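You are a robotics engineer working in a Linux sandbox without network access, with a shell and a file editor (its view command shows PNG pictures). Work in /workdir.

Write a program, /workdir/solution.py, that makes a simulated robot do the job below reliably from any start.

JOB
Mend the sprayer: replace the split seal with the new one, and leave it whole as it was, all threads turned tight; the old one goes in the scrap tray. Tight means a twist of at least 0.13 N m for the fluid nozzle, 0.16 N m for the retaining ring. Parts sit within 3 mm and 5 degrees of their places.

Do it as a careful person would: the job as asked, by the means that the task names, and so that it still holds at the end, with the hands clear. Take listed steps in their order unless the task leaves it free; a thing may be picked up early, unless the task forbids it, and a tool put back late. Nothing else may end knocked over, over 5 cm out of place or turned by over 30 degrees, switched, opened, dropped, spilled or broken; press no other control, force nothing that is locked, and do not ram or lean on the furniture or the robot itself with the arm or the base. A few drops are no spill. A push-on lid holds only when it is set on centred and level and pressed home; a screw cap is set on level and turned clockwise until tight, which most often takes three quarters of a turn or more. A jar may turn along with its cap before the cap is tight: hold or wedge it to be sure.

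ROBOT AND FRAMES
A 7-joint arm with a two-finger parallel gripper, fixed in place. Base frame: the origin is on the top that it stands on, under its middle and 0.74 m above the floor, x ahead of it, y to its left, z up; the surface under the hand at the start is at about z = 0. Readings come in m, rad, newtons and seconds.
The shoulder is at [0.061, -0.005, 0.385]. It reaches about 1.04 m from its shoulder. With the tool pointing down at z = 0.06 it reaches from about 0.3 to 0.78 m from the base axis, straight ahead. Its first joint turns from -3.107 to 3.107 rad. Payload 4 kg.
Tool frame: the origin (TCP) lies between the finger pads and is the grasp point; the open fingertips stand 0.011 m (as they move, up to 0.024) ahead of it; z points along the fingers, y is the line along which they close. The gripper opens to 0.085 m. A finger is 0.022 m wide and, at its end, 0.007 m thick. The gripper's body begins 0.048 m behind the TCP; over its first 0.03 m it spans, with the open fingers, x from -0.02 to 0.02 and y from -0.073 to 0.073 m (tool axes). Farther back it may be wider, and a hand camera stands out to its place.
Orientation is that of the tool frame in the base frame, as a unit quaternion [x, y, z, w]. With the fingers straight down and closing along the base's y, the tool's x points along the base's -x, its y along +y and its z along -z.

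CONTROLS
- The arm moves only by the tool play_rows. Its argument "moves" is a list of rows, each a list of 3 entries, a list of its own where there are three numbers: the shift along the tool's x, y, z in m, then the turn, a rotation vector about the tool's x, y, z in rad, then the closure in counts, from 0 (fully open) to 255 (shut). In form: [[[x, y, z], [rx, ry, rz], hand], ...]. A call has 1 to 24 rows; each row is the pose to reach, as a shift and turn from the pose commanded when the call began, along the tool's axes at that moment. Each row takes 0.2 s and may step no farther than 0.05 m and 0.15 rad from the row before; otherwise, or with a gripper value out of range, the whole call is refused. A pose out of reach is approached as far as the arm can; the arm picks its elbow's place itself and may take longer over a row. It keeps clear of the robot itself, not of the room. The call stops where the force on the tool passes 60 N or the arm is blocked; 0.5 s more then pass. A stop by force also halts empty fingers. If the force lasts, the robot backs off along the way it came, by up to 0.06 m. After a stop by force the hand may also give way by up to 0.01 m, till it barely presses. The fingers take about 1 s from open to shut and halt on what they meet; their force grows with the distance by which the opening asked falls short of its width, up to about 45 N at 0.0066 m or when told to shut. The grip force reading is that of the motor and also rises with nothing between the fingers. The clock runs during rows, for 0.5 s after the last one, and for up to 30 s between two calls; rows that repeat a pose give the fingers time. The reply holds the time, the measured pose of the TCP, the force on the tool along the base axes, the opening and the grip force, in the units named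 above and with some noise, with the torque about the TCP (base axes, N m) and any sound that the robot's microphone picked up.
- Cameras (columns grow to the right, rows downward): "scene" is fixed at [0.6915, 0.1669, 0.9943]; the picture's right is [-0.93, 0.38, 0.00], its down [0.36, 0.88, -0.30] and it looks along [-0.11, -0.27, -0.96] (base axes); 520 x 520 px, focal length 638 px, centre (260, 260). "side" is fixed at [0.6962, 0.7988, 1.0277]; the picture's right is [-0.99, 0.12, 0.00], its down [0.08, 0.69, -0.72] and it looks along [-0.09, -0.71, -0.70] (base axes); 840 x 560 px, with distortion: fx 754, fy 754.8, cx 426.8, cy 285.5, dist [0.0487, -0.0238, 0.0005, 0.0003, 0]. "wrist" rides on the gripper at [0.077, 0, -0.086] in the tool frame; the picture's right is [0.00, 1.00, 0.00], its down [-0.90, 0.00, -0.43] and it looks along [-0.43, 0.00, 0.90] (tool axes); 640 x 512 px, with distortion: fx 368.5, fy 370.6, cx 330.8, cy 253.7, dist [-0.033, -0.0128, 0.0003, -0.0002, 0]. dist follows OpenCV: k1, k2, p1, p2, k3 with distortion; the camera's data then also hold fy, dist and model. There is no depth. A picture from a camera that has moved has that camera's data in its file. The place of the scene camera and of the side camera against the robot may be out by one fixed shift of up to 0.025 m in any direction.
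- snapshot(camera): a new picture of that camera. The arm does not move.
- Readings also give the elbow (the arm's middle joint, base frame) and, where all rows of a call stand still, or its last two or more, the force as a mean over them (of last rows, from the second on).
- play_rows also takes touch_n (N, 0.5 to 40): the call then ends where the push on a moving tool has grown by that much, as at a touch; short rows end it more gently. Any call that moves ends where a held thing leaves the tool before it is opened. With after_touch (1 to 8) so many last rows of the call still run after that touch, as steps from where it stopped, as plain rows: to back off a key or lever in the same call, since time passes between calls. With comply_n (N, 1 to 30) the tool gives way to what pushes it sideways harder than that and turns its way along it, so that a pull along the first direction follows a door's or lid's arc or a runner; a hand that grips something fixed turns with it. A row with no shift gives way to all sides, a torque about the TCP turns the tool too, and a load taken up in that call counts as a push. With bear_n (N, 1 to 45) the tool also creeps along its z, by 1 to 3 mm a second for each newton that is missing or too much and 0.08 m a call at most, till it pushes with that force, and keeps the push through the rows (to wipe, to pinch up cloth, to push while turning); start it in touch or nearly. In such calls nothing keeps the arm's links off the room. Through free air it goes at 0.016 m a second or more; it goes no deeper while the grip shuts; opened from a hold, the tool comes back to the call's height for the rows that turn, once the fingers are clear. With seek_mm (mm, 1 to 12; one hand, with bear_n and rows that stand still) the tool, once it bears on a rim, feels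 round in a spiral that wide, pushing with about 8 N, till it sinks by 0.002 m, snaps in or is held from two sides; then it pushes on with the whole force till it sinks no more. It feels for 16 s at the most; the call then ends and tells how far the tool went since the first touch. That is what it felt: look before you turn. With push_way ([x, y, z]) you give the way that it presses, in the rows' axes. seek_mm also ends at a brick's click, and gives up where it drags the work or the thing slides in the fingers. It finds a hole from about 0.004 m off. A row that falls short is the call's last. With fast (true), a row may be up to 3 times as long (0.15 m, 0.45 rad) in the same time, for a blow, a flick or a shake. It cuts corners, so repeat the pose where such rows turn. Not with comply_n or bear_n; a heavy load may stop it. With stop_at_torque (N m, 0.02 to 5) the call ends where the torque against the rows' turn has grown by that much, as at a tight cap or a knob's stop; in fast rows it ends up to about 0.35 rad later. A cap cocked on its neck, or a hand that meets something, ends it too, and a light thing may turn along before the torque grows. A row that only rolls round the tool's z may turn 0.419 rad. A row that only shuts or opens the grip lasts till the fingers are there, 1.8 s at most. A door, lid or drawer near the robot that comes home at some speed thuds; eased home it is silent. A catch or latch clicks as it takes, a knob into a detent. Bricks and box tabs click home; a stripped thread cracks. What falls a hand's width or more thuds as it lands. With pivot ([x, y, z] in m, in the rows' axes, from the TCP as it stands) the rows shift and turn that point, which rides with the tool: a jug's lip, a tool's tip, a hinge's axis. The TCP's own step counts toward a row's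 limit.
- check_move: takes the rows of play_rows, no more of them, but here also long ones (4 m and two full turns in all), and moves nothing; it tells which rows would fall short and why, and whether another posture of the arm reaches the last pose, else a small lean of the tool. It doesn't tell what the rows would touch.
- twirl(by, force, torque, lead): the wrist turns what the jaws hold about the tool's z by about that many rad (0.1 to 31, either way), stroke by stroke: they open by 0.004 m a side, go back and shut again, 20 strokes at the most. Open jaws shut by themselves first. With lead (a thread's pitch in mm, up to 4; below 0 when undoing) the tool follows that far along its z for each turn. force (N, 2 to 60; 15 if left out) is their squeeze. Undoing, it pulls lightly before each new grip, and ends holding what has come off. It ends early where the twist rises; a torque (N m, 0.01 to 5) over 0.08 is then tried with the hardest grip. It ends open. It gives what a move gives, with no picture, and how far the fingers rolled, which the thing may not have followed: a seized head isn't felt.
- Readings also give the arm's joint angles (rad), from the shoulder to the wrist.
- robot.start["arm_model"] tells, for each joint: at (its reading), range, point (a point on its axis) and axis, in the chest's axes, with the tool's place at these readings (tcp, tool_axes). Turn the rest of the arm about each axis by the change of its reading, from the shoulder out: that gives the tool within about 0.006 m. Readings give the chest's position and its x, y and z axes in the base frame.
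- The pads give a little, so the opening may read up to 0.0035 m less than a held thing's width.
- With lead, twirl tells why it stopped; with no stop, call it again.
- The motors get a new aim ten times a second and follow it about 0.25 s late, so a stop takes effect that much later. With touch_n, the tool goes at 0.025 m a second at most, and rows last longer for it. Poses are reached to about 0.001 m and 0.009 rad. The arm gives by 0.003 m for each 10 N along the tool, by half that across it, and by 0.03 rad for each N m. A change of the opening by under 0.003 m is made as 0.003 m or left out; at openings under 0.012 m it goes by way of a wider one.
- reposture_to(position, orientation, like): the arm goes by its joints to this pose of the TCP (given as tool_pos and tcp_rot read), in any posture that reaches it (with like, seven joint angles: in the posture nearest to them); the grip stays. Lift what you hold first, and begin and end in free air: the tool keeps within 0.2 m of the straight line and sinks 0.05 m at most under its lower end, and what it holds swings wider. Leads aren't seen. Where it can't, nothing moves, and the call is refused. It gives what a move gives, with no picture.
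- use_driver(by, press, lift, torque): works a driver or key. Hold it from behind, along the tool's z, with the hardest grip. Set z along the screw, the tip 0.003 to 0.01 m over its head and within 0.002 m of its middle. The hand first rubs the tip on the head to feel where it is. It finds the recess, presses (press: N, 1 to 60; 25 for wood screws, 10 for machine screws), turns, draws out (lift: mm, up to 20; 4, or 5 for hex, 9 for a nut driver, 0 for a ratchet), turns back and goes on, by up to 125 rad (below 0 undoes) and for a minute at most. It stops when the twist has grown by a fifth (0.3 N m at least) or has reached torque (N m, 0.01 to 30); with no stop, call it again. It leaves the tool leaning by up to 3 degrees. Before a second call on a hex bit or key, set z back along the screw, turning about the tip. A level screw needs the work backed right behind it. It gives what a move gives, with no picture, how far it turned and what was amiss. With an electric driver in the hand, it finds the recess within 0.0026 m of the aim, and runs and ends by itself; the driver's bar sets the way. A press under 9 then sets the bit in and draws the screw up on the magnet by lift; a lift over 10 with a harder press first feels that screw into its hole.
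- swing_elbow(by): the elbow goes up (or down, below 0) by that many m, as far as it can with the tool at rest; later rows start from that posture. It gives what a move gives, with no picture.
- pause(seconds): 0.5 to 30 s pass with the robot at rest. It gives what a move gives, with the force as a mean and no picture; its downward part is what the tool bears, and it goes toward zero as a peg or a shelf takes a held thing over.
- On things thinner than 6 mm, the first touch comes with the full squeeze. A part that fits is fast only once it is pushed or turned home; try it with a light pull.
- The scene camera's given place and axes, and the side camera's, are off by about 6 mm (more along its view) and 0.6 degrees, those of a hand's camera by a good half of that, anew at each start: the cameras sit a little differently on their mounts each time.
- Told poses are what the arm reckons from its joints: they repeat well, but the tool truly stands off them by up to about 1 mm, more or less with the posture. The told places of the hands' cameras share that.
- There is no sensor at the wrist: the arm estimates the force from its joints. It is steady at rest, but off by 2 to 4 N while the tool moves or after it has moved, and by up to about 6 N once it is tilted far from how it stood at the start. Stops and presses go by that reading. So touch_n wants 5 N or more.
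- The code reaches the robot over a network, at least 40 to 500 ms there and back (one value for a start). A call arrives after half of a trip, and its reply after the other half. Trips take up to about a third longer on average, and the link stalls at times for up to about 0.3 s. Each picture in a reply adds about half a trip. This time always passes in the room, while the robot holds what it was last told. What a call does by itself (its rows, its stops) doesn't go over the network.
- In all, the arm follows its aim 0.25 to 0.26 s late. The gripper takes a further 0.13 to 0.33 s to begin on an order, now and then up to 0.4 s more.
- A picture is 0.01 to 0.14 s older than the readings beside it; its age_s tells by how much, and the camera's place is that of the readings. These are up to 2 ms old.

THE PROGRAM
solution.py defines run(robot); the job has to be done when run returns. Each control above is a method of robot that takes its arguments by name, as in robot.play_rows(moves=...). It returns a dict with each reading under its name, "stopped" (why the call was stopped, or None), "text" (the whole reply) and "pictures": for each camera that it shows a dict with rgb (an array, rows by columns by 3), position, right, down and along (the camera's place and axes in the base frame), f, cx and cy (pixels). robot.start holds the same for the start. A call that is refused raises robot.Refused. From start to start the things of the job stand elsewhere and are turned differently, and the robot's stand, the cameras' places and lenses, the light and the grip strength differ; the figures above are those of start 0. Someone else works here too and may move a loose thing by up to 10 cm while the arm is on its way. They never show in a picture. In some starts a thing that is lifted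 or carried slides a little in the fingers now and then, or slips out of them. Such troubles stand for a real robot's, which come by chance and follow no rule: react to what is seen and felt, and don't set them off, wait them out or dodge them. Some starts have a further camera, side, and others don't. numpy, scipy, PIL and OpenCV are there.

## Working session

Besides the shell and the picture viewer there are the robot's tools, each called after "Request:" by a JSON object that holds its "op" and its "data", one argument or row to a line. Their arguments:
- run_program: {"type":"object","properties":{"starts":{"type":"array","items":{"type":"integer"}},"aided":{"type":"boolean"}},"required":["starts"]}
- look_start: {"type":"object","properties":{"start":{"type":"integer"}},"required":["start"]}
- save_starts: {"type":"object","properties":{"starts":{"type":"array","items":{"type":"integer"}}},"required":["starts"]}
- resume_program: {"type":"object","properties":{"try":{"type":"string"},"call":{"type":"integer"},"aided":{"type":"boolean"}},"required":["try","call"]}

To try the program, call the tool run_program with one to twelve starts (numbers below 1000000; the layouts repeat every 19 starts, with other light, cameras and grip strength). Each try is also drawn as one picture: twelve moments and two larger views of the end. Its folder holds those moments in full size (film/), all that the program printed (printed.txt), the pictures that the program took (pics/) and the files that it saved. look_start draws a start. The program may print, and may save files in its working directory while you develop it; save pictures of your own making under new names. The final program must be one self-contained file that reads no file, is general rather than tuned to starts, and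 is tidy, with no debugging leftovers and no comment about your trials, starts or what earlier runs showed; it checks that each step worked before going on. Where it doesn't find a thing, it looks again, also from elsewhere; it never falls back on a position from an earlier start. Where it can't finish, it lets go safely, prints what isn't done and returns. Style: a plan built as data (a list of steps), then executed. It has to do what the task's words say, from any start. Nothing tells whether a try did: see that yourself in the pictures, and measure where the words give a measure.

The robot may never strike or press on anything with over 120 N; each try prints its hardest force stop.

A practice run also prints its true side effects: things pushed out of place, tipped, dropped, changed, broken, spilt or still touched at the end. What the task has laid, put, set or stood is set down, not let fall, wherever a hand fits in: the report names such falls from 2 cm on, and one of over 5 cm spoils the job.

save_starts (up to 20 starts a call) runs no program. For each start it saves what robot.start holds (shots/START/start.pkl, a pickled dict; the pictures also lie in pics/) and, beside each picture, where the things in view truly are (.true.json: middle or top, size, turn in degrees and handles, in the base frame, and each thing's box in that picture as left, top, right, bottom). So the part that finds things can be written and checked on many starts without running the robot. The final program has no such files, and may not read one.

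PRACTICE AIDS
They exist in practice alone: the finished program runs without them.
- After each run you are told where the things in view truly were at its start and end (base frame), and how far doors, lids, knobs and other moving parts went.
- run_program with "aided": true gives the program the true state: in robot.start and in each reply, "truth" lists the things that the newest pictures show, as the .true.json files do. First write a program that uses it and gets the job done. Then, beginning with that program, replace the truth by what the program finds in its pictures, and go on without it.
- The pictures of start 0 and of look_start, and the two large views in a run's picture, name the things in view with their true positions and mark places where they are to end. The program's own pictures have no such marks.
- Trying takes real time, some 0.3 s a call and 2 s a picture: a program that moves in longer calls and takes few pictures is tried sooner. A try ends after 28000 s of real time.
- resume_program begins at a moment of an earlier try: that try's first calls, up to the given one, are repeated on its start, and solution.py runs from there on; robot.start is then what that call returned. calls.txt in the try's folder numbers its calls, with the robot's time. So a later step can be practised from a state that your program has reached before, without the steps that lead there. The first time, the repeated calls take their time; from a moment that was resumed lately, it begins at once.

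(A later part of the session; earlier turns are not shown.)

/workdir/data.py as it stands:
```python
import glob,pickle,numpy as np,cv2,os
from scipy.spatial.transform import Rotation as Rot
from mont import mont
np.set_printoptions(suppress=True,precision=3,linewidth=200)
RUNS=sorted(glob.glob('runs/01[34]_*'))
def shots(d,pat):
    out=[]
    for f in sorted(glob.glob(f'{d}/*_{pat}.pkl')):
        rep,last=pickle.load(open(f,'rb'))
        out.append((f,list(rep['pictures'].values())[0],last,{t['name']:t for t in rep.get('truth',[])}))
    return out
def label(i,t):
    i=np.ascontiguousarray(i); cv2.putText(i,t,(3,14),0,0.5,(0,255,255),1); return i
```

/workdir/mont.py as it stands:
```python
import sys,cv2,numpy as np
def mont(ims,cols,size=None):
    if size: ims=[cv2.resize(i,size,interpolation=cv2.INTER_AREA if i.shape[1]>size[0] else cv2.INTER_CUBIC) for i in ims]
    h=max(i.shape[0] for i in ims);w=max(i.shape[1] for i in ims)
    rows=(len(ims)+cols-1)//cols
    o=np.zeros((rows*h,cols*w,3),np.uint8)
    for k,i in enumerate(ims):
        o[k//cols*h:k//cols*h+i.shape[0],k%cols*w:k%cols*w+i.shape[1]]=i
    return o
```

```bash
cd /workdir && cat src/50_look.py src/70_plan.py
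```

```text
# ---------------------------------------------------------------- looking round

class Scout:
    """Takes the hand about, and finds things with its camera."""

    def __init__(self, robot):
        self.arm = Arm(robot)
        self.fixed_cameras = [name for name in robot.start["pictures"] if name != "wrist"]
        self.rig = self.bench_tint = self.bench = None

    def look(self):
        view = View(self.arm.picture(), self.rig, self.arm.opening, self.bench_tint)
        if self.bench and view.hand_place[2] > HIGH - 0.01:
            self.bench.learn(view)
        return view

    def travel(self, goal):
        """Go to a pose: directly if it is close by, or else up, upright across, and down."""
        arm, z = self.arm, goal.place[2]
        turn = (arm.pose.turn.inv() * goal.turn).magnitude()
        if apart(arm.pose.place, goal.place) < 0.02 and turn < 0.2:
            arm.rise(z)
        else:
            z = max(z, LOW)
            arm.stand_clear()
            arm.ease_posture()
            start = arm.pose.upright(max(arm.pose.place[2], z))
            if not (self.bench and self.bench.is_open(start, goal.upright(z))):
                z = max(z, HIGH)
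            arm.rise(z)
            arm.move(goal.upright(z))
            if goal.place[2] < LOW and (z > LOW or goal.lean):
                arm.move(goal.at(LOW))
        arm.move(goal, 0.025)

    def search(self, sightings, near=None):
        """Sightings by the wrist camera: round a place, where fixed cameras hint, then all over."""
        def places():
            if near is not None:
                yield near
            for camera in self.fixed_cameras:
                yield from (hint.place for hint in sightings(View(self.arm.picture(camera)))[:2])
            if self.bench:
                yield from self.bench.gun.place + 0.3 * way(np.arange(0, 2 * np.pi, 1.3))
            else:
                yield self.arm.robot.start["tool_pos"]

        for place, roll in ((place, roll) for place in places() for roll in (0, 2.1, -2.1)):
            lookout = self.bench.lookout(place) if self.bench else place
            self.travel(facing(np.array(lookout), HIGH, roll).within_reach())
            yield from sightings(self.look())

    def survey(self):
        """Find the gun, calibrate the wrist camera on it and map the bench round it."""
        self.bench = self.bench_tint = None
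        self.arm.open()
        self.arm.straighten()
        self.rig = rig_from_pads(self.arm.picture(), self.arm.reading)
        gun = next(self.search(gun_sightings), None)
        if gun is None:
            raise Setback("the gun is nowhere to be seen")
        shots = []
        for z, roll in ((HIGH, 0), (HIGH, 1.25), (HIGH, 2.5), (0.18, 2.1), (0.18, 0), (0.18, -2.1),
                        (HIGH, -2.5), (HIGH, -1.25)):
            pose = facing(gun.place, z, roll)
            self.arm.move(pose.at(self.arm.pose.place[2]))
            self.arm.move(pose)
            shots.append((self.arm.picture(), self.arm.reading))
        self.rig, gun = calibrate(self.rig, shots, gun)
        views = [View(picture, self.rig, WIDE_OPEN) for picture, _ in shots]
        self.bench_tint = np.median([view.usual_tint for view in views], 0)
        self.bench = Bench(gun)
        for view in views:
            self.bench.learn(view)

    def loose_sightings(self, view, part):
        return [fit for fit in upright_sightings(view, part, self.bench.level, BENCH_TOP)
                if not self.bench.is_taken(fit.place, part)]

    def inspect(self, part, place):
        """Follow a part from this place till the hand hovers over it; returns its grasp."""
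        self.arm.open(part.width + GAPE)
        for _ in range(4):
            _, pose = self.bench.approach(part, place)
            if pose is None:
                return None
            self.travel(pose.raised(HOVER))
            view = self.look()
            fit = fit_part(view, part, place, 0.004)
            if not is_seen(view, part, fit):
                fit = next(iter(self.loose_sightings(view, part)), None)
            if fit is None:
                return None
            self.bench.places[part] = fit.place
            if apart(fit.place, place) < 0.004:
                return grasp_pose(part, fit.place, pose.heading, pose.lean)
            place = fit.place
        return None

    def find(self, part):
        """Find a part that stands on the bench and hover over it; returns its grasp."""
        last = self.bench.places.get(part)
        found = self.search(lambda view: self.loose_sightings(view, part), last)
        for place in itertools.chain([] if last is None else [last], (fit.place for fit in found)):
            pose = self.inspect(part, place)
            if pose:
                return pose
        self.bench.fallen.add(part)
        raise Setback(f"the {part.name} is not found standing within reach")

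    def lumps(self, view, part):
        """The lumps in a view that lie on the bench and aren't known to be something else."""
        bench = self.bench
        for other in bench.places.keys() - {TRAY, part, *bench.fallen}:
            for fit in upright_sightings(view, other, bench.level, BENCH_TOP)[:1]:
                if apart(fit.place, bench.places[other]) < 0.12:
                    bench.places[other] = fit.place
        return [lump for lump in lump_sightings(view, part, bench.level)
                if bench.read(bench.to_tall, lump.place) > 0.015
                and not bench.is_taken(np.linspace(lump.place, view.place, 60)[1:], part)]

    def examine(self, part, place):
        """How a part lies near this place, by close views; None if it isn't there."""
        views = []
        for pose in self.bench.views_round(place):
            self.travel(pose)
            views.append(self.look())
        lumps = [lump.place for view in views for lump in self.lumps(view, part)
                 if apart(lump.place, place) < 0.035]
        lie = lumps and fit_lying(views, part, np.median(lumps, 0))
        return lie if lie and lie.score > 0.72 * part.plain else None

    def find_fallen(self, part):
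        """Find a part on the bench in whatever way it lies."""
        self.arm.open()
        tried = []
        for lump in self.search(lambda view: self.lumps(view, part), self.bench.places.get(part)):
            if sum(apart(lump.place, place) < 0.015 for place in tried) < 2:
                tried.append(lump.place)
                lie = self.examine(part, lump.place)
                if lie:
                    self.bench.places[part] = lie.place
                    return lie
        raise Setback(f"the {part.name} is nowhere to be seen")

    def find_tray(self):
        found = self.search(lambda view: tray_sightings(view, self.bench.level),
                            self.bench.places.get(TRAY))
        for tray in found:
            if tray.score > 0.9:
                self.bench.places[TRAY] = tray.place
                return
        raise Setback("the scrap tray is nowhere to be seen")

    def views_of_head(self):
        """Two close views of the gun's head, from opposite sides."""
        first, second = (facing(self.bench.gun.place, 0.172, roll * np.pi) for roll in (0.5, -0.5))
        if self.arm.pose.heading < bearing(first.place):
            first, second = second, first
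        self.arm.open()
        self.travel(first)
        view = self.look()
        self.arm.move(second)
        return view, self.look()

    def height_on_gun(self, part):
        """How far over its seat a part shows on the gun."""
        seat = self.bench.seat(part)
        fits = [fit_part(view, part, seat + 0.002 * UP, 0.005, UP[None])
                for view in self.views_of_head()]
        if np.mean([fit.score for fit in fits]) < part.plain - 0.1:
            return np.inf
        return np.mean([fit.place[2] for fit in fits]) - seat[2]

    def cap_error(self):
        """The angle from the gun's long axis to the line of the cap's horns."""
        yaw = horn_yaw(self.views_of_head(), self.bench.seat(CAP))
        return wrap(yaw - self.bench.gun.turn.as_rotvec()[2], np.pi)


# ---------------------------------------------------------------- the plan

PLAN = [
    ("find the gun", Mender.survey),
    ("find the new seal", Mender.locate, NEW_SEAL),
    ("find the scrap tray", Mender.find_tray),
    ("take off the retaining ring", Mender.take_off, RING),
    ("take off the air cap", Mender.take_off, CAP),
    ("take off the fluid nozzle", Mender.take_off, NOZZLE),
    ("take off the air baffle", Mender.take_off, BAFFLE),
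    ("put the split seal in the scrap tray", Mender.scrap, OLD_SEAL),
    ("put on the new seal", Mender.put_on, NEW_SEAL),
    ("put on the air baffle", Mender.put_on, BAFFLE),
    ("screw the fluid nozzle on tight", Mender.put_on, NOZZLE),
    ("put on the air cap", Mender.put_on, CAP),
    ("line up the cap and screw the retaining ring on tight", Mender.close_head),
    ("take the hand away", Mender.withdraw),
]
ATTEMPTS = 4


def works(what, action, *arguments):
    try:
        action(*arguments)
    except Setback as setback:
        print(f"Setback ({what}): {setback}")
        return False
    return True


def run(robot):
    mender = Mender(robot)
    for number, (what, action, *arguments) in enumerate(PLAN):
        for _ in range(ATTEMPTS):
            if works(what, action, mender, *arguments):
                break
            any(works("clear the hand", mender.recover) for _ in range(ATTEMPTS))
        else:
            works("take the hand away", mender.withdraw)
            print("Not done:", "; ".join(step[0] for step in PLAN[number:]))
            return
    print("The sprayer is mended.")
```

```bash
cd /workdir && cat src/60_work.py; cat dev.py; cat exb.py; cat ends.py; cat lg.py
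```

```text
# ---------------------------------------------------------------- the work

STROKE = 5.0  # how far the wrist turns a part in one grip


class Mender(Scout):
    """Handles the parts."""

    def __init__(self, robot):
        super().__init__(robot)
        self.on_gun = {RING, CAP, NOZZLE, BAFFLE, OLD_SEAL}  # the parts that are or may be there
        self.held = self.offset = None                       # the loose part in the hand, and where

    def release(self):
        self.held = None
        self.arm.open(self.arm.opening + GAPE)

    def grip(self, part, pose):
        """Go down to a pose and shut the fingers; returns whether the part is between them."""
        if self.arm.lower(pose, 0.005) > 0.002:
            raise Setback(f"the fingers met something on their way to the {part.name}")
        self.arm.move(pose, within=0.0008)
        self.arm.squeeze()
        return self.arm.holds(part.width)

    def fit_in_hand(self, view, reach):
        """The held part's place in the tool frame, within reach of its last, and its score."""
        place = view.hand_place + view.hand_turn.apply(self.offset)
        fit = fit_part(view, self.held, place, reach, way(self.arm.pose.heading)[None])
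        return view.hand_turn.inv().apply(fit.place - view.hand_place), fit.score

    def has_slid(self):
        view = self.look()
        (near, near_score), (best, score) = (self.fit_in_hand(view, r) for r in (0.0002, 0.005))
        offset = best if score > near_score + 0.04 else near
        return score < self.held.plain - 0.12 or np.linalg.norm(offset - self.offset) > 0.0009

    def stroke(self, part, turned, angle, **guards):
        """Grip a threaded part afresh, when it is turned so far from tight, and turn it on."""
        pose = facing(self.bench.seat(part), self.bench.seat(part)[2] + part.hold, angle / 2)
        pose = pose.raised(turned / (2 * np.pi) * part.pitch)
        self.arm.open(part.width + 0.008)
        self.arm.roll(self.arm.pose.heading - pose.heading)
        self.arm.move(pose, within=0.001)
        self.arm.squeeze()
        return self.arm.roll(angle, part.pitch, **guards)

    def lift_off(self, part):
        """Undo a part and lift it off the gun; returns False if it isn't there."""
        if part not in self.on_gun:
            return False
        seat = self.bench.seat(part)
        pose = facing(seat, seat[2] + part.hold)
        self.arm.open(part.width + GAPE)
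        self.travel(pose.at(max(pose.place[2] + 0.02, 0.165)))
        if self.grip(part, pose):
            for turned in np.arange(0, THREAD, STROKE) if part.pitch else ():
                self.stroke(part, turned, -STROKE)
            if self.arm.move(self.arm.pose.raised(0.012), 0.003, touch_n=10):
                raise Setback(f"the {part.name} doesn't come off")
            self.held = part
            self.bench.fallen.discard(part)
        else:
            self.release()
            self.bench.fallen.add(part)
        self.on_gun.discard(part)
        self.arm.rise(LOW)
        return self.held is not None

    def stand_up(self, part):
        """If a part has fallen, find it and turn it over till it stands."""
        for _ in range(5):
            if part not in self.bench.fallen:
                return
            lie = self.find_fallen(part)
            if lie.turn.apply(UP)[2] > 0.99:
                self.bench.fallen.discard(part)
                return
            pose, lean = self.bench.righting(part, lie)
            self.arm.open(part.width + 1.5 * GAPE)
            self.travel(pose.raised(HOVER))
            self.grasp(part, pose)
            self.arm.rise(LOW)
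            self.park(lean)
        raise Setback(f"the {part.name} doesn't stand up")

    def grasp(self, part, pose):
        if not self.grip(part, pose):
            raise Setback(f"the fingers missed the {part.name}")
        self.held = part

    def pick(self, part):
        """Pick a part up from the bench."""
        self.grasp(part, self.locate(part))
        place, turn = self.arm.measured
        self.offset = turn.inv().apply(self.bench.places[part] - place) * [1, 0, 1]
        self.offset, _ = self.fit_in_hand(self.look(), 0.003)
        self.arm.rise(LOW)

    def set_down(self, pose):
        """Lower the held part from its hover till it stands, and let go."""
        if self.arm.lower(pose.raised(-0.006), 0.003) > 0.035:
            raise Setback(f"something is in the way of the {self.held.name}")
        self.release()
        self.arm.move(pose.raised(HOVER), 0.025)

    def park(self, lean=None):
        """Put the held part on a free spot of the bench, with the hand in this lean or as it is."""
        part, lean = self.held, self.arm.pose.lean if lean is None else lean
        spot, pose = self.bench.free_spot(part, lean if abs(lean) > 0.05 else 0.0)
        self.bench.places[part] = spot
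        self.travel(pose.raised(HOVER))
        self.set_down(pose)
        view = self.look()
        fit = fit_part(view, part, spot, 0.004)
        if is_seen(view, part, fit):
            self.bench.places[part] = fit.place
        else:
            self.bench.fallen.add(part)

    def mount(self, part):
        """Lower the held part onto the gun till it rests on its seat or its thread."""
        seat = self.bench.seat(part)
        pose = Pose(seat, bearing(seat))
        pose = pose._replace(place=seat - pose.turn.apply(self.offset))
        entry = pose.raised(part.entry - part.seat + 0.004)
        self.travel(entry.raised(0.008))
        if self.has_slid():
            raise Setback(f"the {part.name} has slid in the fingers")
        self.arm.move(entry, within=0.0006)
        highest = 0.002 + (0.001 + part.pitch * THREAD / (2 * np.pi)) * (part.pitch > 0)
        for attempt in range(3):
            self.arm.lower((self.arm.pose if attempt else pose).at(pose.place[2] - 0.004))
            if self.arm.pose.place[2] - pose.place[2] < highest:
                self.held = None
                self.on_gun.add(part)
                del self.bench.places[part]
                return
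            if attempt == 0:
                self.arm.play([STILL] * 4, bear_n=10, seek_mm=3)
        self.bench.fallen.add(part)
        raise Setback(f"the {part.name} doesn't go on")

    def screw_tight(self, part):
        """Run the mounted part down its thread, and turn it till it has twice borne its twist."""
        self.arm.move(self.arm.pose.raised(0.0005))
        self.arm.roll(STROKE / 2, part.pitch)
        for left in np.arange(THREAD - STROKE / 2, STROKE, -STROKE):
            if self.stroke(part, left, STROKE, stop_at_torque=0.4):
                break
        borne = 0
        for _ in range(24):
            self.stroke(part, STROKE / 2, STROKE / 2)
            twist = self.arm.reading["torque"][2]
            self.arm.open(part.width + 0.008)
            borne += twist - self.arm.reading["torque"][2] > part.tight + 0.02
            if borne == 2:
                return
        raise Setback(f"the {part.name} doesn't get tight")

    def lies_in_tray(self, part):
        view = self.look()
        return bool(upright_sightings(view, part, self.bench.places[TRAY][2], TRAY_RED))

    # The steps of the plan.

    def locate(self, part):
        self.stand_up(part)
        return self.find(part)

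    def take_off(self, part):
        if self.lift_off(part):
            self.park()
        self.stand_up(part)

    def scrap(self, part):
        if not self.lift_off(part):
            self.find_tray()
            self.travel(facing(self.bench.places[TRAY], LOW).within_reach())
            if self.lies_in_tray(part):
                return
            self.pick(part)
        for _ in range(3):
            place = self.bench.places[TRAY]
            _, pose = self.bench.approach(part, place, but=(TRAY,))
            if pose is None:
                raise Setback("the scrap tray is out of reach")
            self.travel(pose.at(0.11))
            if self.look().share(circle(0.04, 0.003, place)[0], TRAY_RED) > 0.72:
                break
            self.find_tray()
        else:
            raise Setback("the scrap tray is not where it seemed")
        self.bench.places[part] = place
        self.arm.move(pose.raised(HOVER), 0.025)
        self.set_down(pose)
        if not self.lies_in_tray(part):
            raise Setback(f"the {part.name} doesn't show in the tray")

    def put_on(self, part):
        self.take_off(part)
        self.pick(part)
        while abs(self.arm.pose.lean) > 0.05:
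            self.park()
            self.pick(part)
        self.mount(part)
        if part.pitch:
            self.screw_tight(part)
        self.release()
        if self.height_on_gun(part) > 0.002:
            raise Setback(f"the {part.name} doesn't sit on its seat")

    def align_cap(self):
        """Turn the cap by its horns till they lie along the gun."""
        seat, yaw = self.bench.seat(CAP), self.bench.gun.turn.as_rotvec()[2]
        for _ in range(4):
            error = self.cap_error()
            if abs(error) < np.radians(1.5):
                return
            pose = facing(seat, seat[2] + 0.0488, wrap(yaw + error / 2 - bearing(seat), np.pi))
            start, end = (pose._replace(heading=pose.heading + s * error / 2) for s in (1, -1))
            self.arm.open(0.035)
            self.travel(start.raised(0.012))
            self.arm.lower(start, 0.005)
            self.arm.move(start, within=0.0008)
            self.arm.squeeze()
            self.arm.move(end)
            self.arm.open(0.035)
        raise Setback("the cap's horns don't stay along the gun")

    def close_head(self):
        """Screw the ring on over the cap, whose horns have to stay along the gun."""
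        self.take_off(RING)
        self.align_cap()
        self.put_on(RING)
        if abs(self.cap_error()) > np.radians(3.5):
            raise Setback("the cap has turned with the ring")

    def withdraw(self):
        self.arm.open()
        self.arm.stand_clear(HIGH)

    def recover(self):
        """Get the hand empty and clear after a setback."""
        if self.held and self.arm.holds(self.held.width):
            self.arm.rise(LOW)
            self.park()
        elif self.held:
            self.bench.places[self.held] = self.arm.pose.at(self.bench.level).place
            self.bench.fallen.add(self.held)
            if apart(self.arm.pose.place, self.bench.gun.place) < 0.04:
                self.on_gun.add(self.held)
        self.release()
        self.arm.rise(LOW)


# ================= development logging (not part of the final program)
import pickle as _pk, sys as _sys, traceback as _tb, builtins as _bi
np.set_printoptions(suppress=True, precision=4, linewidth=220)
_LOG = None; _K = {}; _M = [None]; _N = [0, 0]; _T = [0.0]
def L(*a):
    _bi.print('%6.1f #%d' % (_T[0], _N[0]), *a, file=_LOG, flush=True)
def print(*a):
    L('PRINT', *a); _bi.print('%.0f' % _T[0], *[str(x)[:150] for x in a])
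def _tr(n):
    t = _K.get(n)
    return None if t is None else (t.get('centre', t.get('top')), t.get('yaw'), t.get('tilt'))
class _Proxy:
    def __init__(s, r):
        s._r = r; s.start = r.start; s.Refused = r.Refused; s._last = r.start; s._ref = None; s._upd(r.start)
    def _upd(s, rep):
        m = _M[0]; held = m.held.name if m and m.held else None
        for t in rep.get('truth', []):
            c = np.array(t.get('centre', t.get('top'))); k = _K.get(t['name'])
            if t['name'] == held and 'tool_pos' in rep:
                o = Rot.from_quat(rep['tcp_rot']).inv().apply(c - rep['tool_pos']) * 1000
                if s._ref is None or s._ref[0] != held: s._ref = held, o
                if np.abs(o - s._ref[1]).max() > 1.8: L('SLID', held, (o - s._ref[1]).round(1), t['tilt'], c); s._ref = held, o
            elif k is not None and t['name'] != held and np.linalg.norm(k['c'] - c) > 0.016: L('MOVED', t['name'], k['c'], c, t.get('tilt'))
            _K[t['name']] = dict(t, c=c)
        if not held: s._ref = None
    def __getattr__(s, name):
        def f(**kw):
            _N[0] += 1
            rep = getattr(s._r, name)(**kw)
            if name == 'snapshot':
                m = _M[0]; pic = dict(rep['pictures'][kw['camera']]); _N[1] += 1
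                _pk.dump((pic, {k: v for k, v in s._last.items() if k not in ('pictures', 'text')}, rep.get('truth', []), m and m.held and m.held.name), open('p%04d.pkl' % _N[0], 'wb'))
            else:
                s._last = rep; _T[0] = rep['clock']
                extra = {k: v for k, v in kw.items() if k != 'moves'}
                L('  .', name[:5], len(kw.get('moves', [])), extra or '', rep['tool_pos'], 'F', rep['ft_force'], 'Tz', rep['torque'][2], 'w', rep['width'], 'j', rep['joint angles'][2::4], (rep['stopped'] or '')[:110])
                if name in ('twirl',) or 'seek_mm' in kw or 'sound' in rep['text'] or 'heard' in rep['text']:
                    skip = ('clock', 'tool_pos', 'tcp_rot', 'ft_force', 'torque:', 'width', 'grasp_force', 'joint angles', 'elbow', 'chest', 'mean', 'joints')
                    L('   |', ' | '.join(l for l in rep['text'].split('\n') if not l.startswith(skip)))
            s._upd(rep)
            return rep
        return f
def _short(x):
    if isinstance(x, Part): return x.name
    if isinstance(x, Pose): return 'P(%s h%.3f l%.2f)' % (x.place, x.heading, x.lean)
    if isinstance(x, Sighting): return 'S(%s %.2f%s)' % (x.place, x.score, '' if x.turn is UPRIGHT else ' ax%s' % x.turn.apply(UP).round(2))
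    if isinstance(x, (list, tuple)): return '[' + ', '.join(map(_short, x)) + ']'
    if isinstance(x, (View, Scout, Bench)): return ''
    if isinstance(x, float): return '%.4f' % x
    return str(x)
def _wrap(owner, name):
    g = owner[name] if isinstance(owner, dict) else getattr(owner, name)
    def f(*a, **k):
        r = g(*a, **k); p = [x for x in a if isinstance(x, Part)] or ([CAP] if 'cap' in name else [a[0].held] if 'in_hand' in name else [])
        L(name, ' '.join(map(_short, a)), '->', _short(r), _tr(p[0].name) if p else '')
        return r
    if isinstance(owner, dict): owner[name] = f
    else: setattr(owner, name, f)
for _n in ('fit_in_hand', 'height_on_gun', 'cap_error', 'inspect', 'mount', 'loose_sightings', 'grip', 'set_down', 'lumps', 'examine'): _wrap(Mender, _n)
for _n in ('gun_sightings', 'tray_sightings', 'is_seen'): _wrap(globals(), _n)
_wrap(Bench, 'free_spot'); _wrap(Bench, 'righting')
_works = works
def works(what, action, *a):
    if a and isinstance(a[0], Mender): _M[0] = a[0]
    L('STEP', what); r = _works(what, action, *a); m = _M[0]
    if m.bench:
        _pk.dump((tuple(m.rig), tuple(m.bench.gun), m.bench_tint, m.bench.bare, m.bench.low), open('cal.pkl', 'wb'))
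        if what == 'find the gun': L('GUN', m.bench.gun.place, np.degrees(m.bench.gun.turn.as_rotvec()[2]), m.bench.gun.score, _tr('air cap'))
    return r
_run = run
def run(robot):
    global _LOG
    _LOG = open('log.txt', 'w')
    try: _run(_Proxy(robot))
    except Exception: L(_tb.format_exc()); _bi.print(_tb.format_exc()[-900:])
    for n in _K: L('END', n, _tr(n))

# ---- practice only: let parts fall, to exercise the recovery
_todo = set()
_park = Mender.park
def _drop_park(self, lean=None):
    part = self.held
    if part.name in _todo and lean is None and abs(self.arm.pose.lean) < 0.05:
        _todo.discard(part.name); a = self.arm; rng = np.random.default_rng(int(a.reading['clock'] * 10))
        spot, pose = self.bench.free_spot(part)
        self.travel(pose._replace(lean=rng.uniform(0.1, 0.45)).at(rng.uniform(0.07, 0.16)))
        a.open(part.width + 0.01); a.call('pause', seconds=1); L('DROP', part.name, a.pose.place)
        a.move(a.pose._replace(lean=0.0))
        raise Setback('left the tool (made to)')
    return _park(self, lean)
Mender.park = _drop_park
_run2 = run
def run(robot):
    if DROP(robot): _todo.update(('retaining ring', 'air cap', 'fluid nozzle', 'air baffle'))
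    _run2(robot)
def DROP(robot): return True
import sys,glob,re
for d in sorted(glob.glob('/workdir/runs/%s_start*'%sys.argv[1]),key=lambda d:int(d.split('start')[1])):
    L=open(d+'/log.txt').read().split('\n')
    print(d.split('/')[-1],[re.sub(r'.*PRINT (Setback )?','',l)[:95] for l in L if 'PRINT' in l and 'made to' not in l][:9])
from off import *
import re
def cal(d):
    rig,gun,tint,bare,low=pickle.load(open(d+'/cal.pkl','rb')); return Rig(*rig),Sighting(*gun),tint
def shot(d,n):
    pic,last,T,held=pickle.load(open('%s/p%04d.pkl'%(d,n),'rb')); rig,gun,tint=cal(d)
    v=View(pic,rig,last['width'],tint); v.T={t['name']:t for t in T}; v.last=last; v.held=held; v.gun=gun; return v
def calls(d,pat): return [int(l.split()[1][1:]) for l in open(d+'/log.txt') if re.search(pat,l) and l.split()[1][0]=='#']
def crop(v,c,half=60,size=300,g=0.7):
    px=v.pixel(np.array(c)); z=size/2/half; m=np.array([[z,0,size/2-px[0]*z],[0,z,size/2-px[1]*z]])
    return cv2.warpAffine(np.uint8(255*(v.rgb[...,::-1]/255.)**g),m,(size,size),flags=cv2.INTER_CUBIC)
```

```bash
cd /workdir && python ends.py 018; ls runs | tail -25; cat off.py; grep -n "can't get to a pose" runs/018_start50/log.txt runs/018_start52/log.txt | head
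```

```text
018_start40 ['The sprayer is mended.']
018_start43 ["(put the split seal in the scrap tray): the split seal doesn't show in the tray", 'The sprayer is mended.']
018_start45 ['(put on the new seal): stopped in row 5: the held thing left the tool; the commanded pose is no', 'The sprayer is mended.']
018_start50 ["(take off the air cap): the arm can't get to a pose", '(clear the hand): the robot refused: it found no way there; nothing moved', '(take off the fluid nozzle): the robot refused: it found no way there; nothing moved', '(take off the fluid nozzle): the robot refused: it found no way there; nothing moved', '(take off the fluid nozzle): the robot refused: it found no way there; nothing moved', '(take off the fluid nozzle): the robot refused: it found no way there; nothing moved', 'Not done: take off the fluid nozzle; take off the air baffle; put the split seal in the scrap t']
018_start51 ['The sprayer is mended.']
018_start52 ["(take off the air baffle): the arm can't get to a pose", '(clear the hand): the robot refused: it found no way there; nothing moved', '(put the split seal in the scrap tray): the robot refused: it found no way there; nothing moved', '(put the split seal in the scrap tray): the robot refused: it found no way there; nothing moved', 'The sprayer is mended.']
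018_start53 ['(take off the retaining ring): the fingers missed the retaining ring', '(put on the new seal): stopped in row 8: the held thing left the tool; the commanded pose is no', '(put on the new seal): the new seal is nowhere to be seen', '(screw the fluid nozzle on tight): the fluid nozzle has slid in the fingers', 'The sprayer is mended.']
018_start54 ['The sprayer is mended.']
018_start55 ['(take off the fluid nozzle): stopped in row 6: the held thing left the tool; the commanded pose', 'The sprayer is mended.']
018_start56 ['The sprayer is mended.']
016_start4
016_start5
016_start6
017_start39
017_start40
017_start41
017_start42
017_start43
017_start44
017_start45
017_start46
017_start47
017_start48
017_start49
017_start50
018_start40
018_start43
018_start45
018_start50
018_start51
018_start52
018_start53
018_start54
018_start55
018_start56
import glob,pickle,os,time,collections,sys
from mont import mont
for f in sorted(glob.glob('/workdir/src/*.py')): exec(compile(open(f).read(),f,'exec'))
np.set_printoptions(suppress=True,precision=3,linewidth=200)
from data import shots,RUNS,label
PARTS={p.name:p for p in (RING,CAP,NOZZLE,BAFFLE,NEW_SEAL,OLD_SEAL)}
def overlay(v,P,size=300,margin=1.5,gamma=0.7):
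    px=v.pixel(P); c=(px.min(0)+px.max(0))/2; z=size/margin/max(np.ptp(px,axis=0).max(),20); m=np.array([[z,0,size/2-c[0]*z],[0,z,size/2-c[1]*z]])
    im=cv2.warpAffine(np.uint8(255*(v.rgb[...,::-1]/255.)**gamma),m,(size,size),flags=cv2.INTER_CUBIC)
    for p in px@m[:,:2].T+m[:,2]: cv2.circle(im,tuple(np.round(p).astype(int)),1,(0,255,0),-1)
    return im
runs/018_start50/log.txt:158: 223.7 #120 PRINT Setback (take off the air cap): the arm can't get to a pose
runs/018_start52/log.txt:345: 520.4 #242 PRINT Setback (take off the air baffle): the arm can't get to a pose
```

```bash
cd /workdir && sed -n 135,175p runs/018_start50/log.txt | cut -c1-260; echo; sed -n 325,385p runs/018_start52/log.txt | cut -c1-260
```

```text
 186.4 #101 examine  retaining ring [ 0.4161  0.3592 -0.0003] -> S([ 0.4174  0.3589 -0.0003] 0.68 ax[0. 0. 1.]) ([0.418, 0.359, 0.017], -6.0, 0)
 186.4 #101 STEP take off the air cap
 191.3 #102   . play_ 1  [0.4158, 0.3591, 0.0997] F [-0.2, 0.9, 0.4] Tz 0.0 w 0.0484 j [0.859, -1.351] 
 192.9 #103   . play_ 5  [0.4162, 0.3588, 0.1956] F [-1.1, 0.5, 0.3] Tz -0.06 w 0.0484 j [0.977, -1.447] 
 195.0 #104   . swing 0 {'by': 0.3} [0.4161, 0.359, 0.1954] F [-0.8, 1.0, 0.1] Tz 0.0 w 0.0484 j [0.321, -1.866] 
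 199.7 #105   . play_ 20  [0.2746, 0.4001, 0.1948] F [0.8, 0.6, 1.0] Tz 0.15 w 0.0484 j [-0.312, -0.237] 
 200.9 #106   . play_ 3  [0.2743, 0.4003, 0.1646] F [-0.6, 0.3, 2.0] Tz 0.22 w 0.0484 j [-0.29, -0.258] 
 202.7 #107   . play_ 6 {'touch_n': 6} [0.2745, 0.3996, 0.1411] F [-0.4, 0.8, 2.0] Tz 0.08 w 0.0484 j [-0.271, -0.271] 
 203.8 #108   . play_ 2  [0.2746, 0.3998, 0.1414] F [-0.4, 0.9, 2.0] Tz 0.08 w 0.0484 j [-0.271, -0.271] 
 205.4 #109   . play_ 1  [0.2745, 0.3998, 0.1426] F [-1.1, -0.4, 3.2] Tz 0.02 w 0.0281 j [-0.274, -0.267] 
 205.4 #109 grip  air cap P([0.2747 0.3998 0.1419] h1.078 l0.00) -> True ([0.275, 0.4, 0.13], 90.0, 0)
 207.2 #110   . play_ 6 {'touch_n': 10} [0.2747, 0.3997, 0.1539] F [0.0, 0.4, -1.2] Tz -0.03 w 0.0281 j [-0.284, -0.258] 
 208.4 #111   . play_ 3  [0.2747, 0.3996, 0.1949] F [-0.3, 1.0, -0.9] Tz -0.1 w 0.0281 j [-0.316, -0.23] 
 208.4 #111 free_spot  air cap -> [[ 0.28    0.26   -0.0003], P([0.28   0.26   0.0272] h0.869 l0.00)] ([0.275, 0.4, 0.183], 90.0, 0)
 210.1 #112   . play_ 5  [0.2795, 0.2599, 0.1949] F [-0.7, 0.5, 0.0] Tz 0.13 w 0.0281 j [-0.276, -0.218] 
 211.9 #113   . play_ 6  [0.2931, 0.2764, 0.1949] F [-1.1, -0.4, -0.6] Tz -0.01 w 0.0281 j [0.099, -0.363] 
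 215.8 #114   . play_ 2  [0.2806, 0.26, 0.1953] F [-0.4, -0.3, 1.0] Tz 0.0 w 0.0281 j [-0.506, 0.949] 
 219.6 #115   . play_ 4  [0.2815, 0.2616, 0.1739] F [0.6, -0.8, 0.7] Tz 0.1 w 0.0281 j [-1.497, 1.365] 
 220.4 #116   . play_ 3  [0.2818, 0.263, 0.1636] F [-0.8, -0.4, -0.5] Tz 0.1 w 0.0281 j [-1.499, 1.363] 
 221.2 #117   . play_ 3  [0.2827, 0.2633, 0.1552] F [-1.2, -0.8, 0.9] Tz 0.01 w 0.0281 j [-1.497, 1.358] 
 222.1 #118   . play_ 3  [0.2833, 0.2637, 0.1493] F [-0.4, -0.3, 0.9] Tz -0.02 w 0.0281 j [-1.497, 1.353] 
 222.9 #119   . play_ 2  [0.2839, 0.2644, 0.1458] F [-1.1, -0.6, 1.3] Tz 0.0 w 0.0281 j [-1.497, 1.363] 
 223.7 #120   . play_ 2  [0.2837, 0.2643, 0.1431] F [-0.2, 0.5, 0.4] Tz 0.01 w 0.0281 j [-1.497, 1.367] 
 223.7 #120 PRINT Setback (take off the air cap): the arm can't get to a pose
 223.7 #120 STEP clear the hand
 225.1 #121   . play_ 4  [0.288, 0.2707, 0.1954] F [-0.7, -0.8, 0.1] Tz -0.07 w 0.0281 j [-1.648, 1.489] 
 225.1 #121 free_spot  air cap 0.3793 -> [[ 0.36    0.28   -0.0003], P([0.3593 0.2793 0.0296] h0.751 l0.38)] ([0.291, 0.274, 0.184], 80.0, 21)
 227.3 #122   . play_ 5  [0.2875, 0.2708, 0.1951] F [-0.1, -0.2, -0.1] Tz -0.03 w 0.0281 j [-1.606, 1.904] 
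 229.8 #123   . play_ 9  [0.2868, 0.2704, 0.3902] F [0.4, 0.4, -0.9] Tz 0.25 w 0.0276 j [-1.916, 2.11] 
 229.8 #124 PRINT Setback (clear the hand): the robot refused: it found no way there; nothing moved
 229.8 #124 STEP clear the hand
 229.8 #124 free_spot  air cap 0.0000 -> [[ 0.28    0.26   -0.0003], P([0.28   0.26   0.0272] h0.869 l0.00)] ([0.287, 0.271, 0.378], 72.0, 0)
 233.3 #125   . play_ 14  [0.2797, 0.2605, 0.0719] F [-0.5, 1.3, 0.5] Tz -0.03 w 0.0276 j [-1.353, 1.751] 
 237.3 #126   . play_ 18 {'touch_n': 6} [0.2805, 0.2609, 0.0279] F [-0.7, 0.1, 2.4] Tz 0.02 w 0.0276 j [-1.257, 1.726] stopped in row 17: the force on the tool changed by as much as was asked; the commanded pose now lies on the r
 238.8 #127   . play_ 1  [0.2805, 0.2609, 0.0278] F [-0.6, -0.2, 2.1] Tz 0.03 w 0.0476 j [-1.257, 1.726] 
 240.0 #128   . play_ 3  [0.2806, 0.2594, 0.0726] F [-0.6, 0.0, 0.8] Tz 0.14 w 0.0476 j [-1.346, 1.754] 
 240.0 #128 set_down  P([0.28   0.26   0.0272] h0.869 l0.00) -> None 
 240.0 #129 is_seen  air cap S([ 0.2802  0.2606 -0.0003] 0.65) -> True ([0.281, 0.261, 0.016], 72.0, 0)
 241.6 #130   . play_ 1  [0.2805, 0.2594, 0.0723] F [-0.7, -0.1, 0.8] Tz 0.14 w 0.0677 j [-1.344, 1.754] 
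 243.4 #131   . play_ 6  [0.28, 0.2588, 0.1952] F [-1.1, 1.1, 0.3] Tz -0.11 w 0.0677 j [-1.609, 1.887] 
 243.4 #131 STEP take off the air cap

 484.0 #225   . play_ 5  [0.313, 0.3513, 0.1955] F [0.1, -1.2, 0.6] Tz -0.06 w 0.0524 j [1.134, -1.288] 
 486.4 #226   . swing 0 {'by': 0.3} [0.313, 0.3516, 0.1948] F [1.5, 0.5, 0.9] Tz 0.13 w 0.0524 j [0.419, -1.789] 
 490.3 #227   . play_ 15  [0.4009, 0.2251, 0.1949] F [1.0, -0.4, 0.4] Tz 0.14 w 0.0524 j [-0.082, -0.051] 
 491.7 #228   . play_ 3  [0.4008, 0.225, 0.1649] F [0.4, -0.5, 1.6] Tz 0.17 w 0.0524 j [-0.075, -0.059] 
 494.2 #229   . play_ 8 {'touch_n': 6} [0.4004, 0.226, 0.1327] F [1.3, -2.1, 2.4] Tz 0.2 w 0.0524 j [-0.065, -0.068] 
 495.4 #230   . play_ 2  [0.4007, 0.2257, 0.133] F [1.2, -1.3, 1.8] Tz 0.19 w 0.0524 j [-0.063, -0.073] 
 497.1 #231   . play_ 1  [0.4008, 0.2257, 0.1332] F [1.1, -1.4, 2.1] Tz 0.2 w 0.032 j [-0.063, -0.073] 
 497.1 #231 grip  air baffle P([0.4005 0.2253 0.1329] h0.585 l0.00) -> True ([0.4, 0.225, 0.111], 0.0, 0)
 499.1 #232   . play_ 6 {'touch_n': 10} [0.4008, 0.2253, 0.1453] F [0.0, -1.9, 0.1] Tz -0.1 w 0.032 j [-0.066, -0.07] 
 500.6 #233   . play_ 3  [0.4006, 0.2253, 0.1952] F [-1.1, -2.4, 0.3] Tz 0.0 w 0.032 j [-0.082, -0.061] 
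 500.6 #233 free_spot  air baffle -> [[0.26   0.28   0.0007], P([0.26   0.28   0.0267] h0.951 l0.00)] ([0.4, 0.225, 0.111], 0.0, 0)
 502.6 #234   . play_ 6  [0.2595, 0.2797, 0.1949] F [1.2, -1.5, 0.2] Tz 0.03 w 0.032 j [-0.185, -0.148] 
 504.7 #235   . play_ 6  [0.2702, 0.2942, 0.1948] F [-0.5, -1.7, 0.2] Tz 0.03 w 0.032 j [0.072, -0.241] 
 506.1 #236   . play_ 2  [0.2606, 0.2799, 0.1946] F [0.5, 0.2, -0.5] Tz -0.05 w 0.032 j [0.01, -0.005] 
 515.2 #237   . play_ 5  [0.2607, 0.2814, 0.1634] F [-0.6, -1.8, 1.3] Tz 0.16 w 0.032 j [-1.496, 1.36] 
 516.2 #238   . play_ 4  [0.2621, 0.2818, 0.1535] F [-0.1, -1.0, 0.3] Tz 0.19 w 0.032 j [-1.496, 1.365] 
 517.3 #239   . play_ 3  [0.2625, 0.2833, 0.1432] F [-0.3, -1.0, -0.6] Tz 0.2 w 0.032 j [-1.497, 1.361] 
 518.3 #240   . play_ 3  [0.2624, 0.2833, 0.1355] F [0.1, -1.5, 0.9] Tz 0.21 w 0.032 j [-1.499, 1.367] 
 519.4 #241   . play_ 3  [0.2631, 0.2838, 0.1295] F [0.1, -0.5, 1.1] Tz 0.2 w 0.032 j [-1.497, 1.368] 
 520.4 #242   . play_ 2  [0.263, 0.2843, 0.1258] F [0.0, -0.8, 0.7] Tz 0.02 w 0.032 j [-1.496, 1.372] 
 520.4 #242 PRINT Setback (take off the air baffle): the arm can't get to a pose
 520.4 #242 STEP clear the hand
 522.1 #243   . play_ 4  [0.2666, 0.2895, 0.1951] F [-0.1, -2.5, -0.7] Tz 0.12 w 0.032 j [-1.702, 1.496] 
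 522.1 #243 free_spot  air baffle 0.3843 -> [[0.26   0.28   0.0007], P([0.2591 0.2796 0.0291] h0.427 l0.38)] ([0.4, 0.225, 0.111], 0.0, 0)
 524.5 #244   . play_ 5  [0.2668, 0.2898, 0.1953] F [-0.1, -1.6, 0.8] Tz 0.03 w 0.032 j [-1.663, 1.885] 
 527.1 #245   . play_ 9  [0.2671, 0.2894, 0.3902] F [1.1, -1.0, 1.1] Tz 0.04 w 0.032 j [-1.936, 2.1] 
 527.1 #246 PRINT Setback (clear the hand): the robot refused: it found no way there; nothing moved
 527.1 #246 STEP clear the hand
 527.1 #246 free_spot  air baffle 0.0000 -> [[0.26   0.28   0.0007], P([0.26   0.28   0.0267] h0.951 l0.00)] ([0.4, 0.225, 0.111], 0.0, 0)
 531.2 #247   . play_ 14  [0.2598, 0.2798, 0.0711] F [0.6, -1.3, 2.1] Tz 0.23 w 0.032 j [-1.381, 1.768] 
 535.4 #248   . play_ 18 {'touch_n': 6} [0.2604, 0.2801, 0.0269] F [0.5, -1.5, 3.1] Tz 0.15 w 0.032 j [-1.292, 1.747] stopped in row 17: the force on the tool changed by as much as was asked; the commanded pose now lies on the r
 536.9 #249   . play_ 1  [0.2605, 0.2801, 0.0269] F [0.7, -1.6, 2.4] Tz 0.15 w 0.0524 j [-1.292, 1.747] 
 538.3 #250   . play_ 3  [0.2591, 0.2798, 0.0723] F [0.2, -0.4, 0.0] Tz -0.02 w 0.0524 j [-1.363, 1.745] 
 538.3 #250 set_down  P([0.26   0.28   0.0267] h0.951 l0.00) -> None 
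 538.3 #251 MOVED air baffle [0.4   0.225 0.111] [0.26  0.28  0.005] 0
 538.3 #251 is_seen  air baffle S([0.2603 0.2804 0.0007] 0.79) -> True ([0.26, 0.28, 0.005], 21.0, 0)
 540.5 #252   . play_ 1  [0.2591, 0.2798, 0.0721] F [0.1, -0.4, 0.0] Tz -0.02 w 0.0724 j [-1.363, 1.745] 
 542.5 #253   . play_ 6  [0.259, 0.2797, 0.1948] F [1.6, -0.2, 0.1] Tz -0.04 w 0.0724 j [-1.632, 1.864] 
 542.5 #253 STEP take off the air baffle
 542.5 #253 STEP put the split seal in the scrap tray
 544.2 #254   . play_ 1  [0.259, 0.2798, 0.1945] F [1.6, -0.3, 0.1] Tz -0.04 w 0.0516 j [-1.63, 1.864] 
 546.8 #255   . play_ 9  [0.2584, 0.2795, 0.3901] F [0.0, -0.9, 0.5] Tz -0.08 w 0.0516 j [-1.95, 2.077] 
 546.8 #256 PRINT Setback (put the split seal in the scrap tray): the robot refused: it found no way there; nothing moved
 546.8 #256 STEP clear the hand
 548.8 #257   . play_ 1  [0.2584, 0.2794, 0.3902] F [0.0, -0.9, 0.5] Tz -0.09 w 0.0716 j [-1.95, 2.077] 
 548.8 #257 STEP put the split seal in the scrap tray
 550.5 #258   . play_ 1  [0.2584, 0.2794, 0.3902] F [0.0, -0.9, 0.5] Tz -0.09 w 0.0516 j [-1.95, 2.077] 
 550.5 #259 PRINT Setback (put the split seal in the scrap tray): the robot refused: it found no way there; nothing moved
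 550.5 #259 STEP clear the hand
 552.3 #260   . play_ 1  [0.2584, 0.2794, 0.3902] F [0.0, -0.9, 0.5] Tz -0.09 w 0.0716 j [-1.95, 2.077] 
 552.3 #260 STEP put the split seal in the scrap tray
 553.9 #261   . play_ 1  [0.2584, 0.2794, 0.3901] F [0.0, -0.9, 0.5] Tz -0.08 w 0.0516 j [-1.95, 2.077] 
 565.0 #262   . repos 0 {'position': [0.2584, 0.2794, 0.3901], 'orientation': [0.8885303490466852, 0.4588178492855044, 2.809449052595828e-17, 5.440679239526517e-17], 'like': [0.9533285691686193, 0.6, 0, 1.3, 0, 1.24, 0]} [0.2582, 0.2793, 0.3903] F [-0.4, -2.4,
 567.5 #263   . play_ 8  [0.4013, 0.2249, 0.1954] F [-0.4, -1.7, 1.3] Tz 0.14 w 0.0516 j [-0.251, -0.194] 
 568.9 #264   . play_ 3  [0.4008, 0.2251, 0.1653] F [0.4, -1.5, 1.4] Tz 0.11 w 0.0516 j [-0.227, -0.216] 
 571.8 #265   . play_ 10 {'touch_n': 6} [0.4007, 0.2256, 0.124] F [0.0, 0.5, 1.5] Tz 0.14 w 0.0516 j [-0.192, -0.239] 
 573.0 #266   . play_ 2  [0.4008, 0.2257, 0.1242] F [0.0, 0.4, 1.5] Tz 0.13 w 0.0516 j [-0.194, -0.239] 
 575.1 #267   . play_ 1  [0.4008, 0.2256, 0.1242] F [0.0, 0.3, 1.8] Tz 0.14 w 0.0308 j [-0.194, -0.239] 
 575.1 #267 grip  split seal P([0.4005 0.2253 0.1242] h0.585 l0.00) -> True ([0.4, 0.225, 0.102], 0.0, 0)
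 577.1 #268   . play_ 6 {'touch_n': 10} [0.401, 0.2257, 0.1363] F [0.1, -0.8, -0.1] Tz 0.02 w 0.0308 j [-0.204, -0.23] 
 578.8 #269   . play_ 4  [0.4006, 0.2254, 0.1953] F [1.4, -0.9, 0.1] Tz -0.03 w 0.0308 j [-0.253, -0.19] 
```

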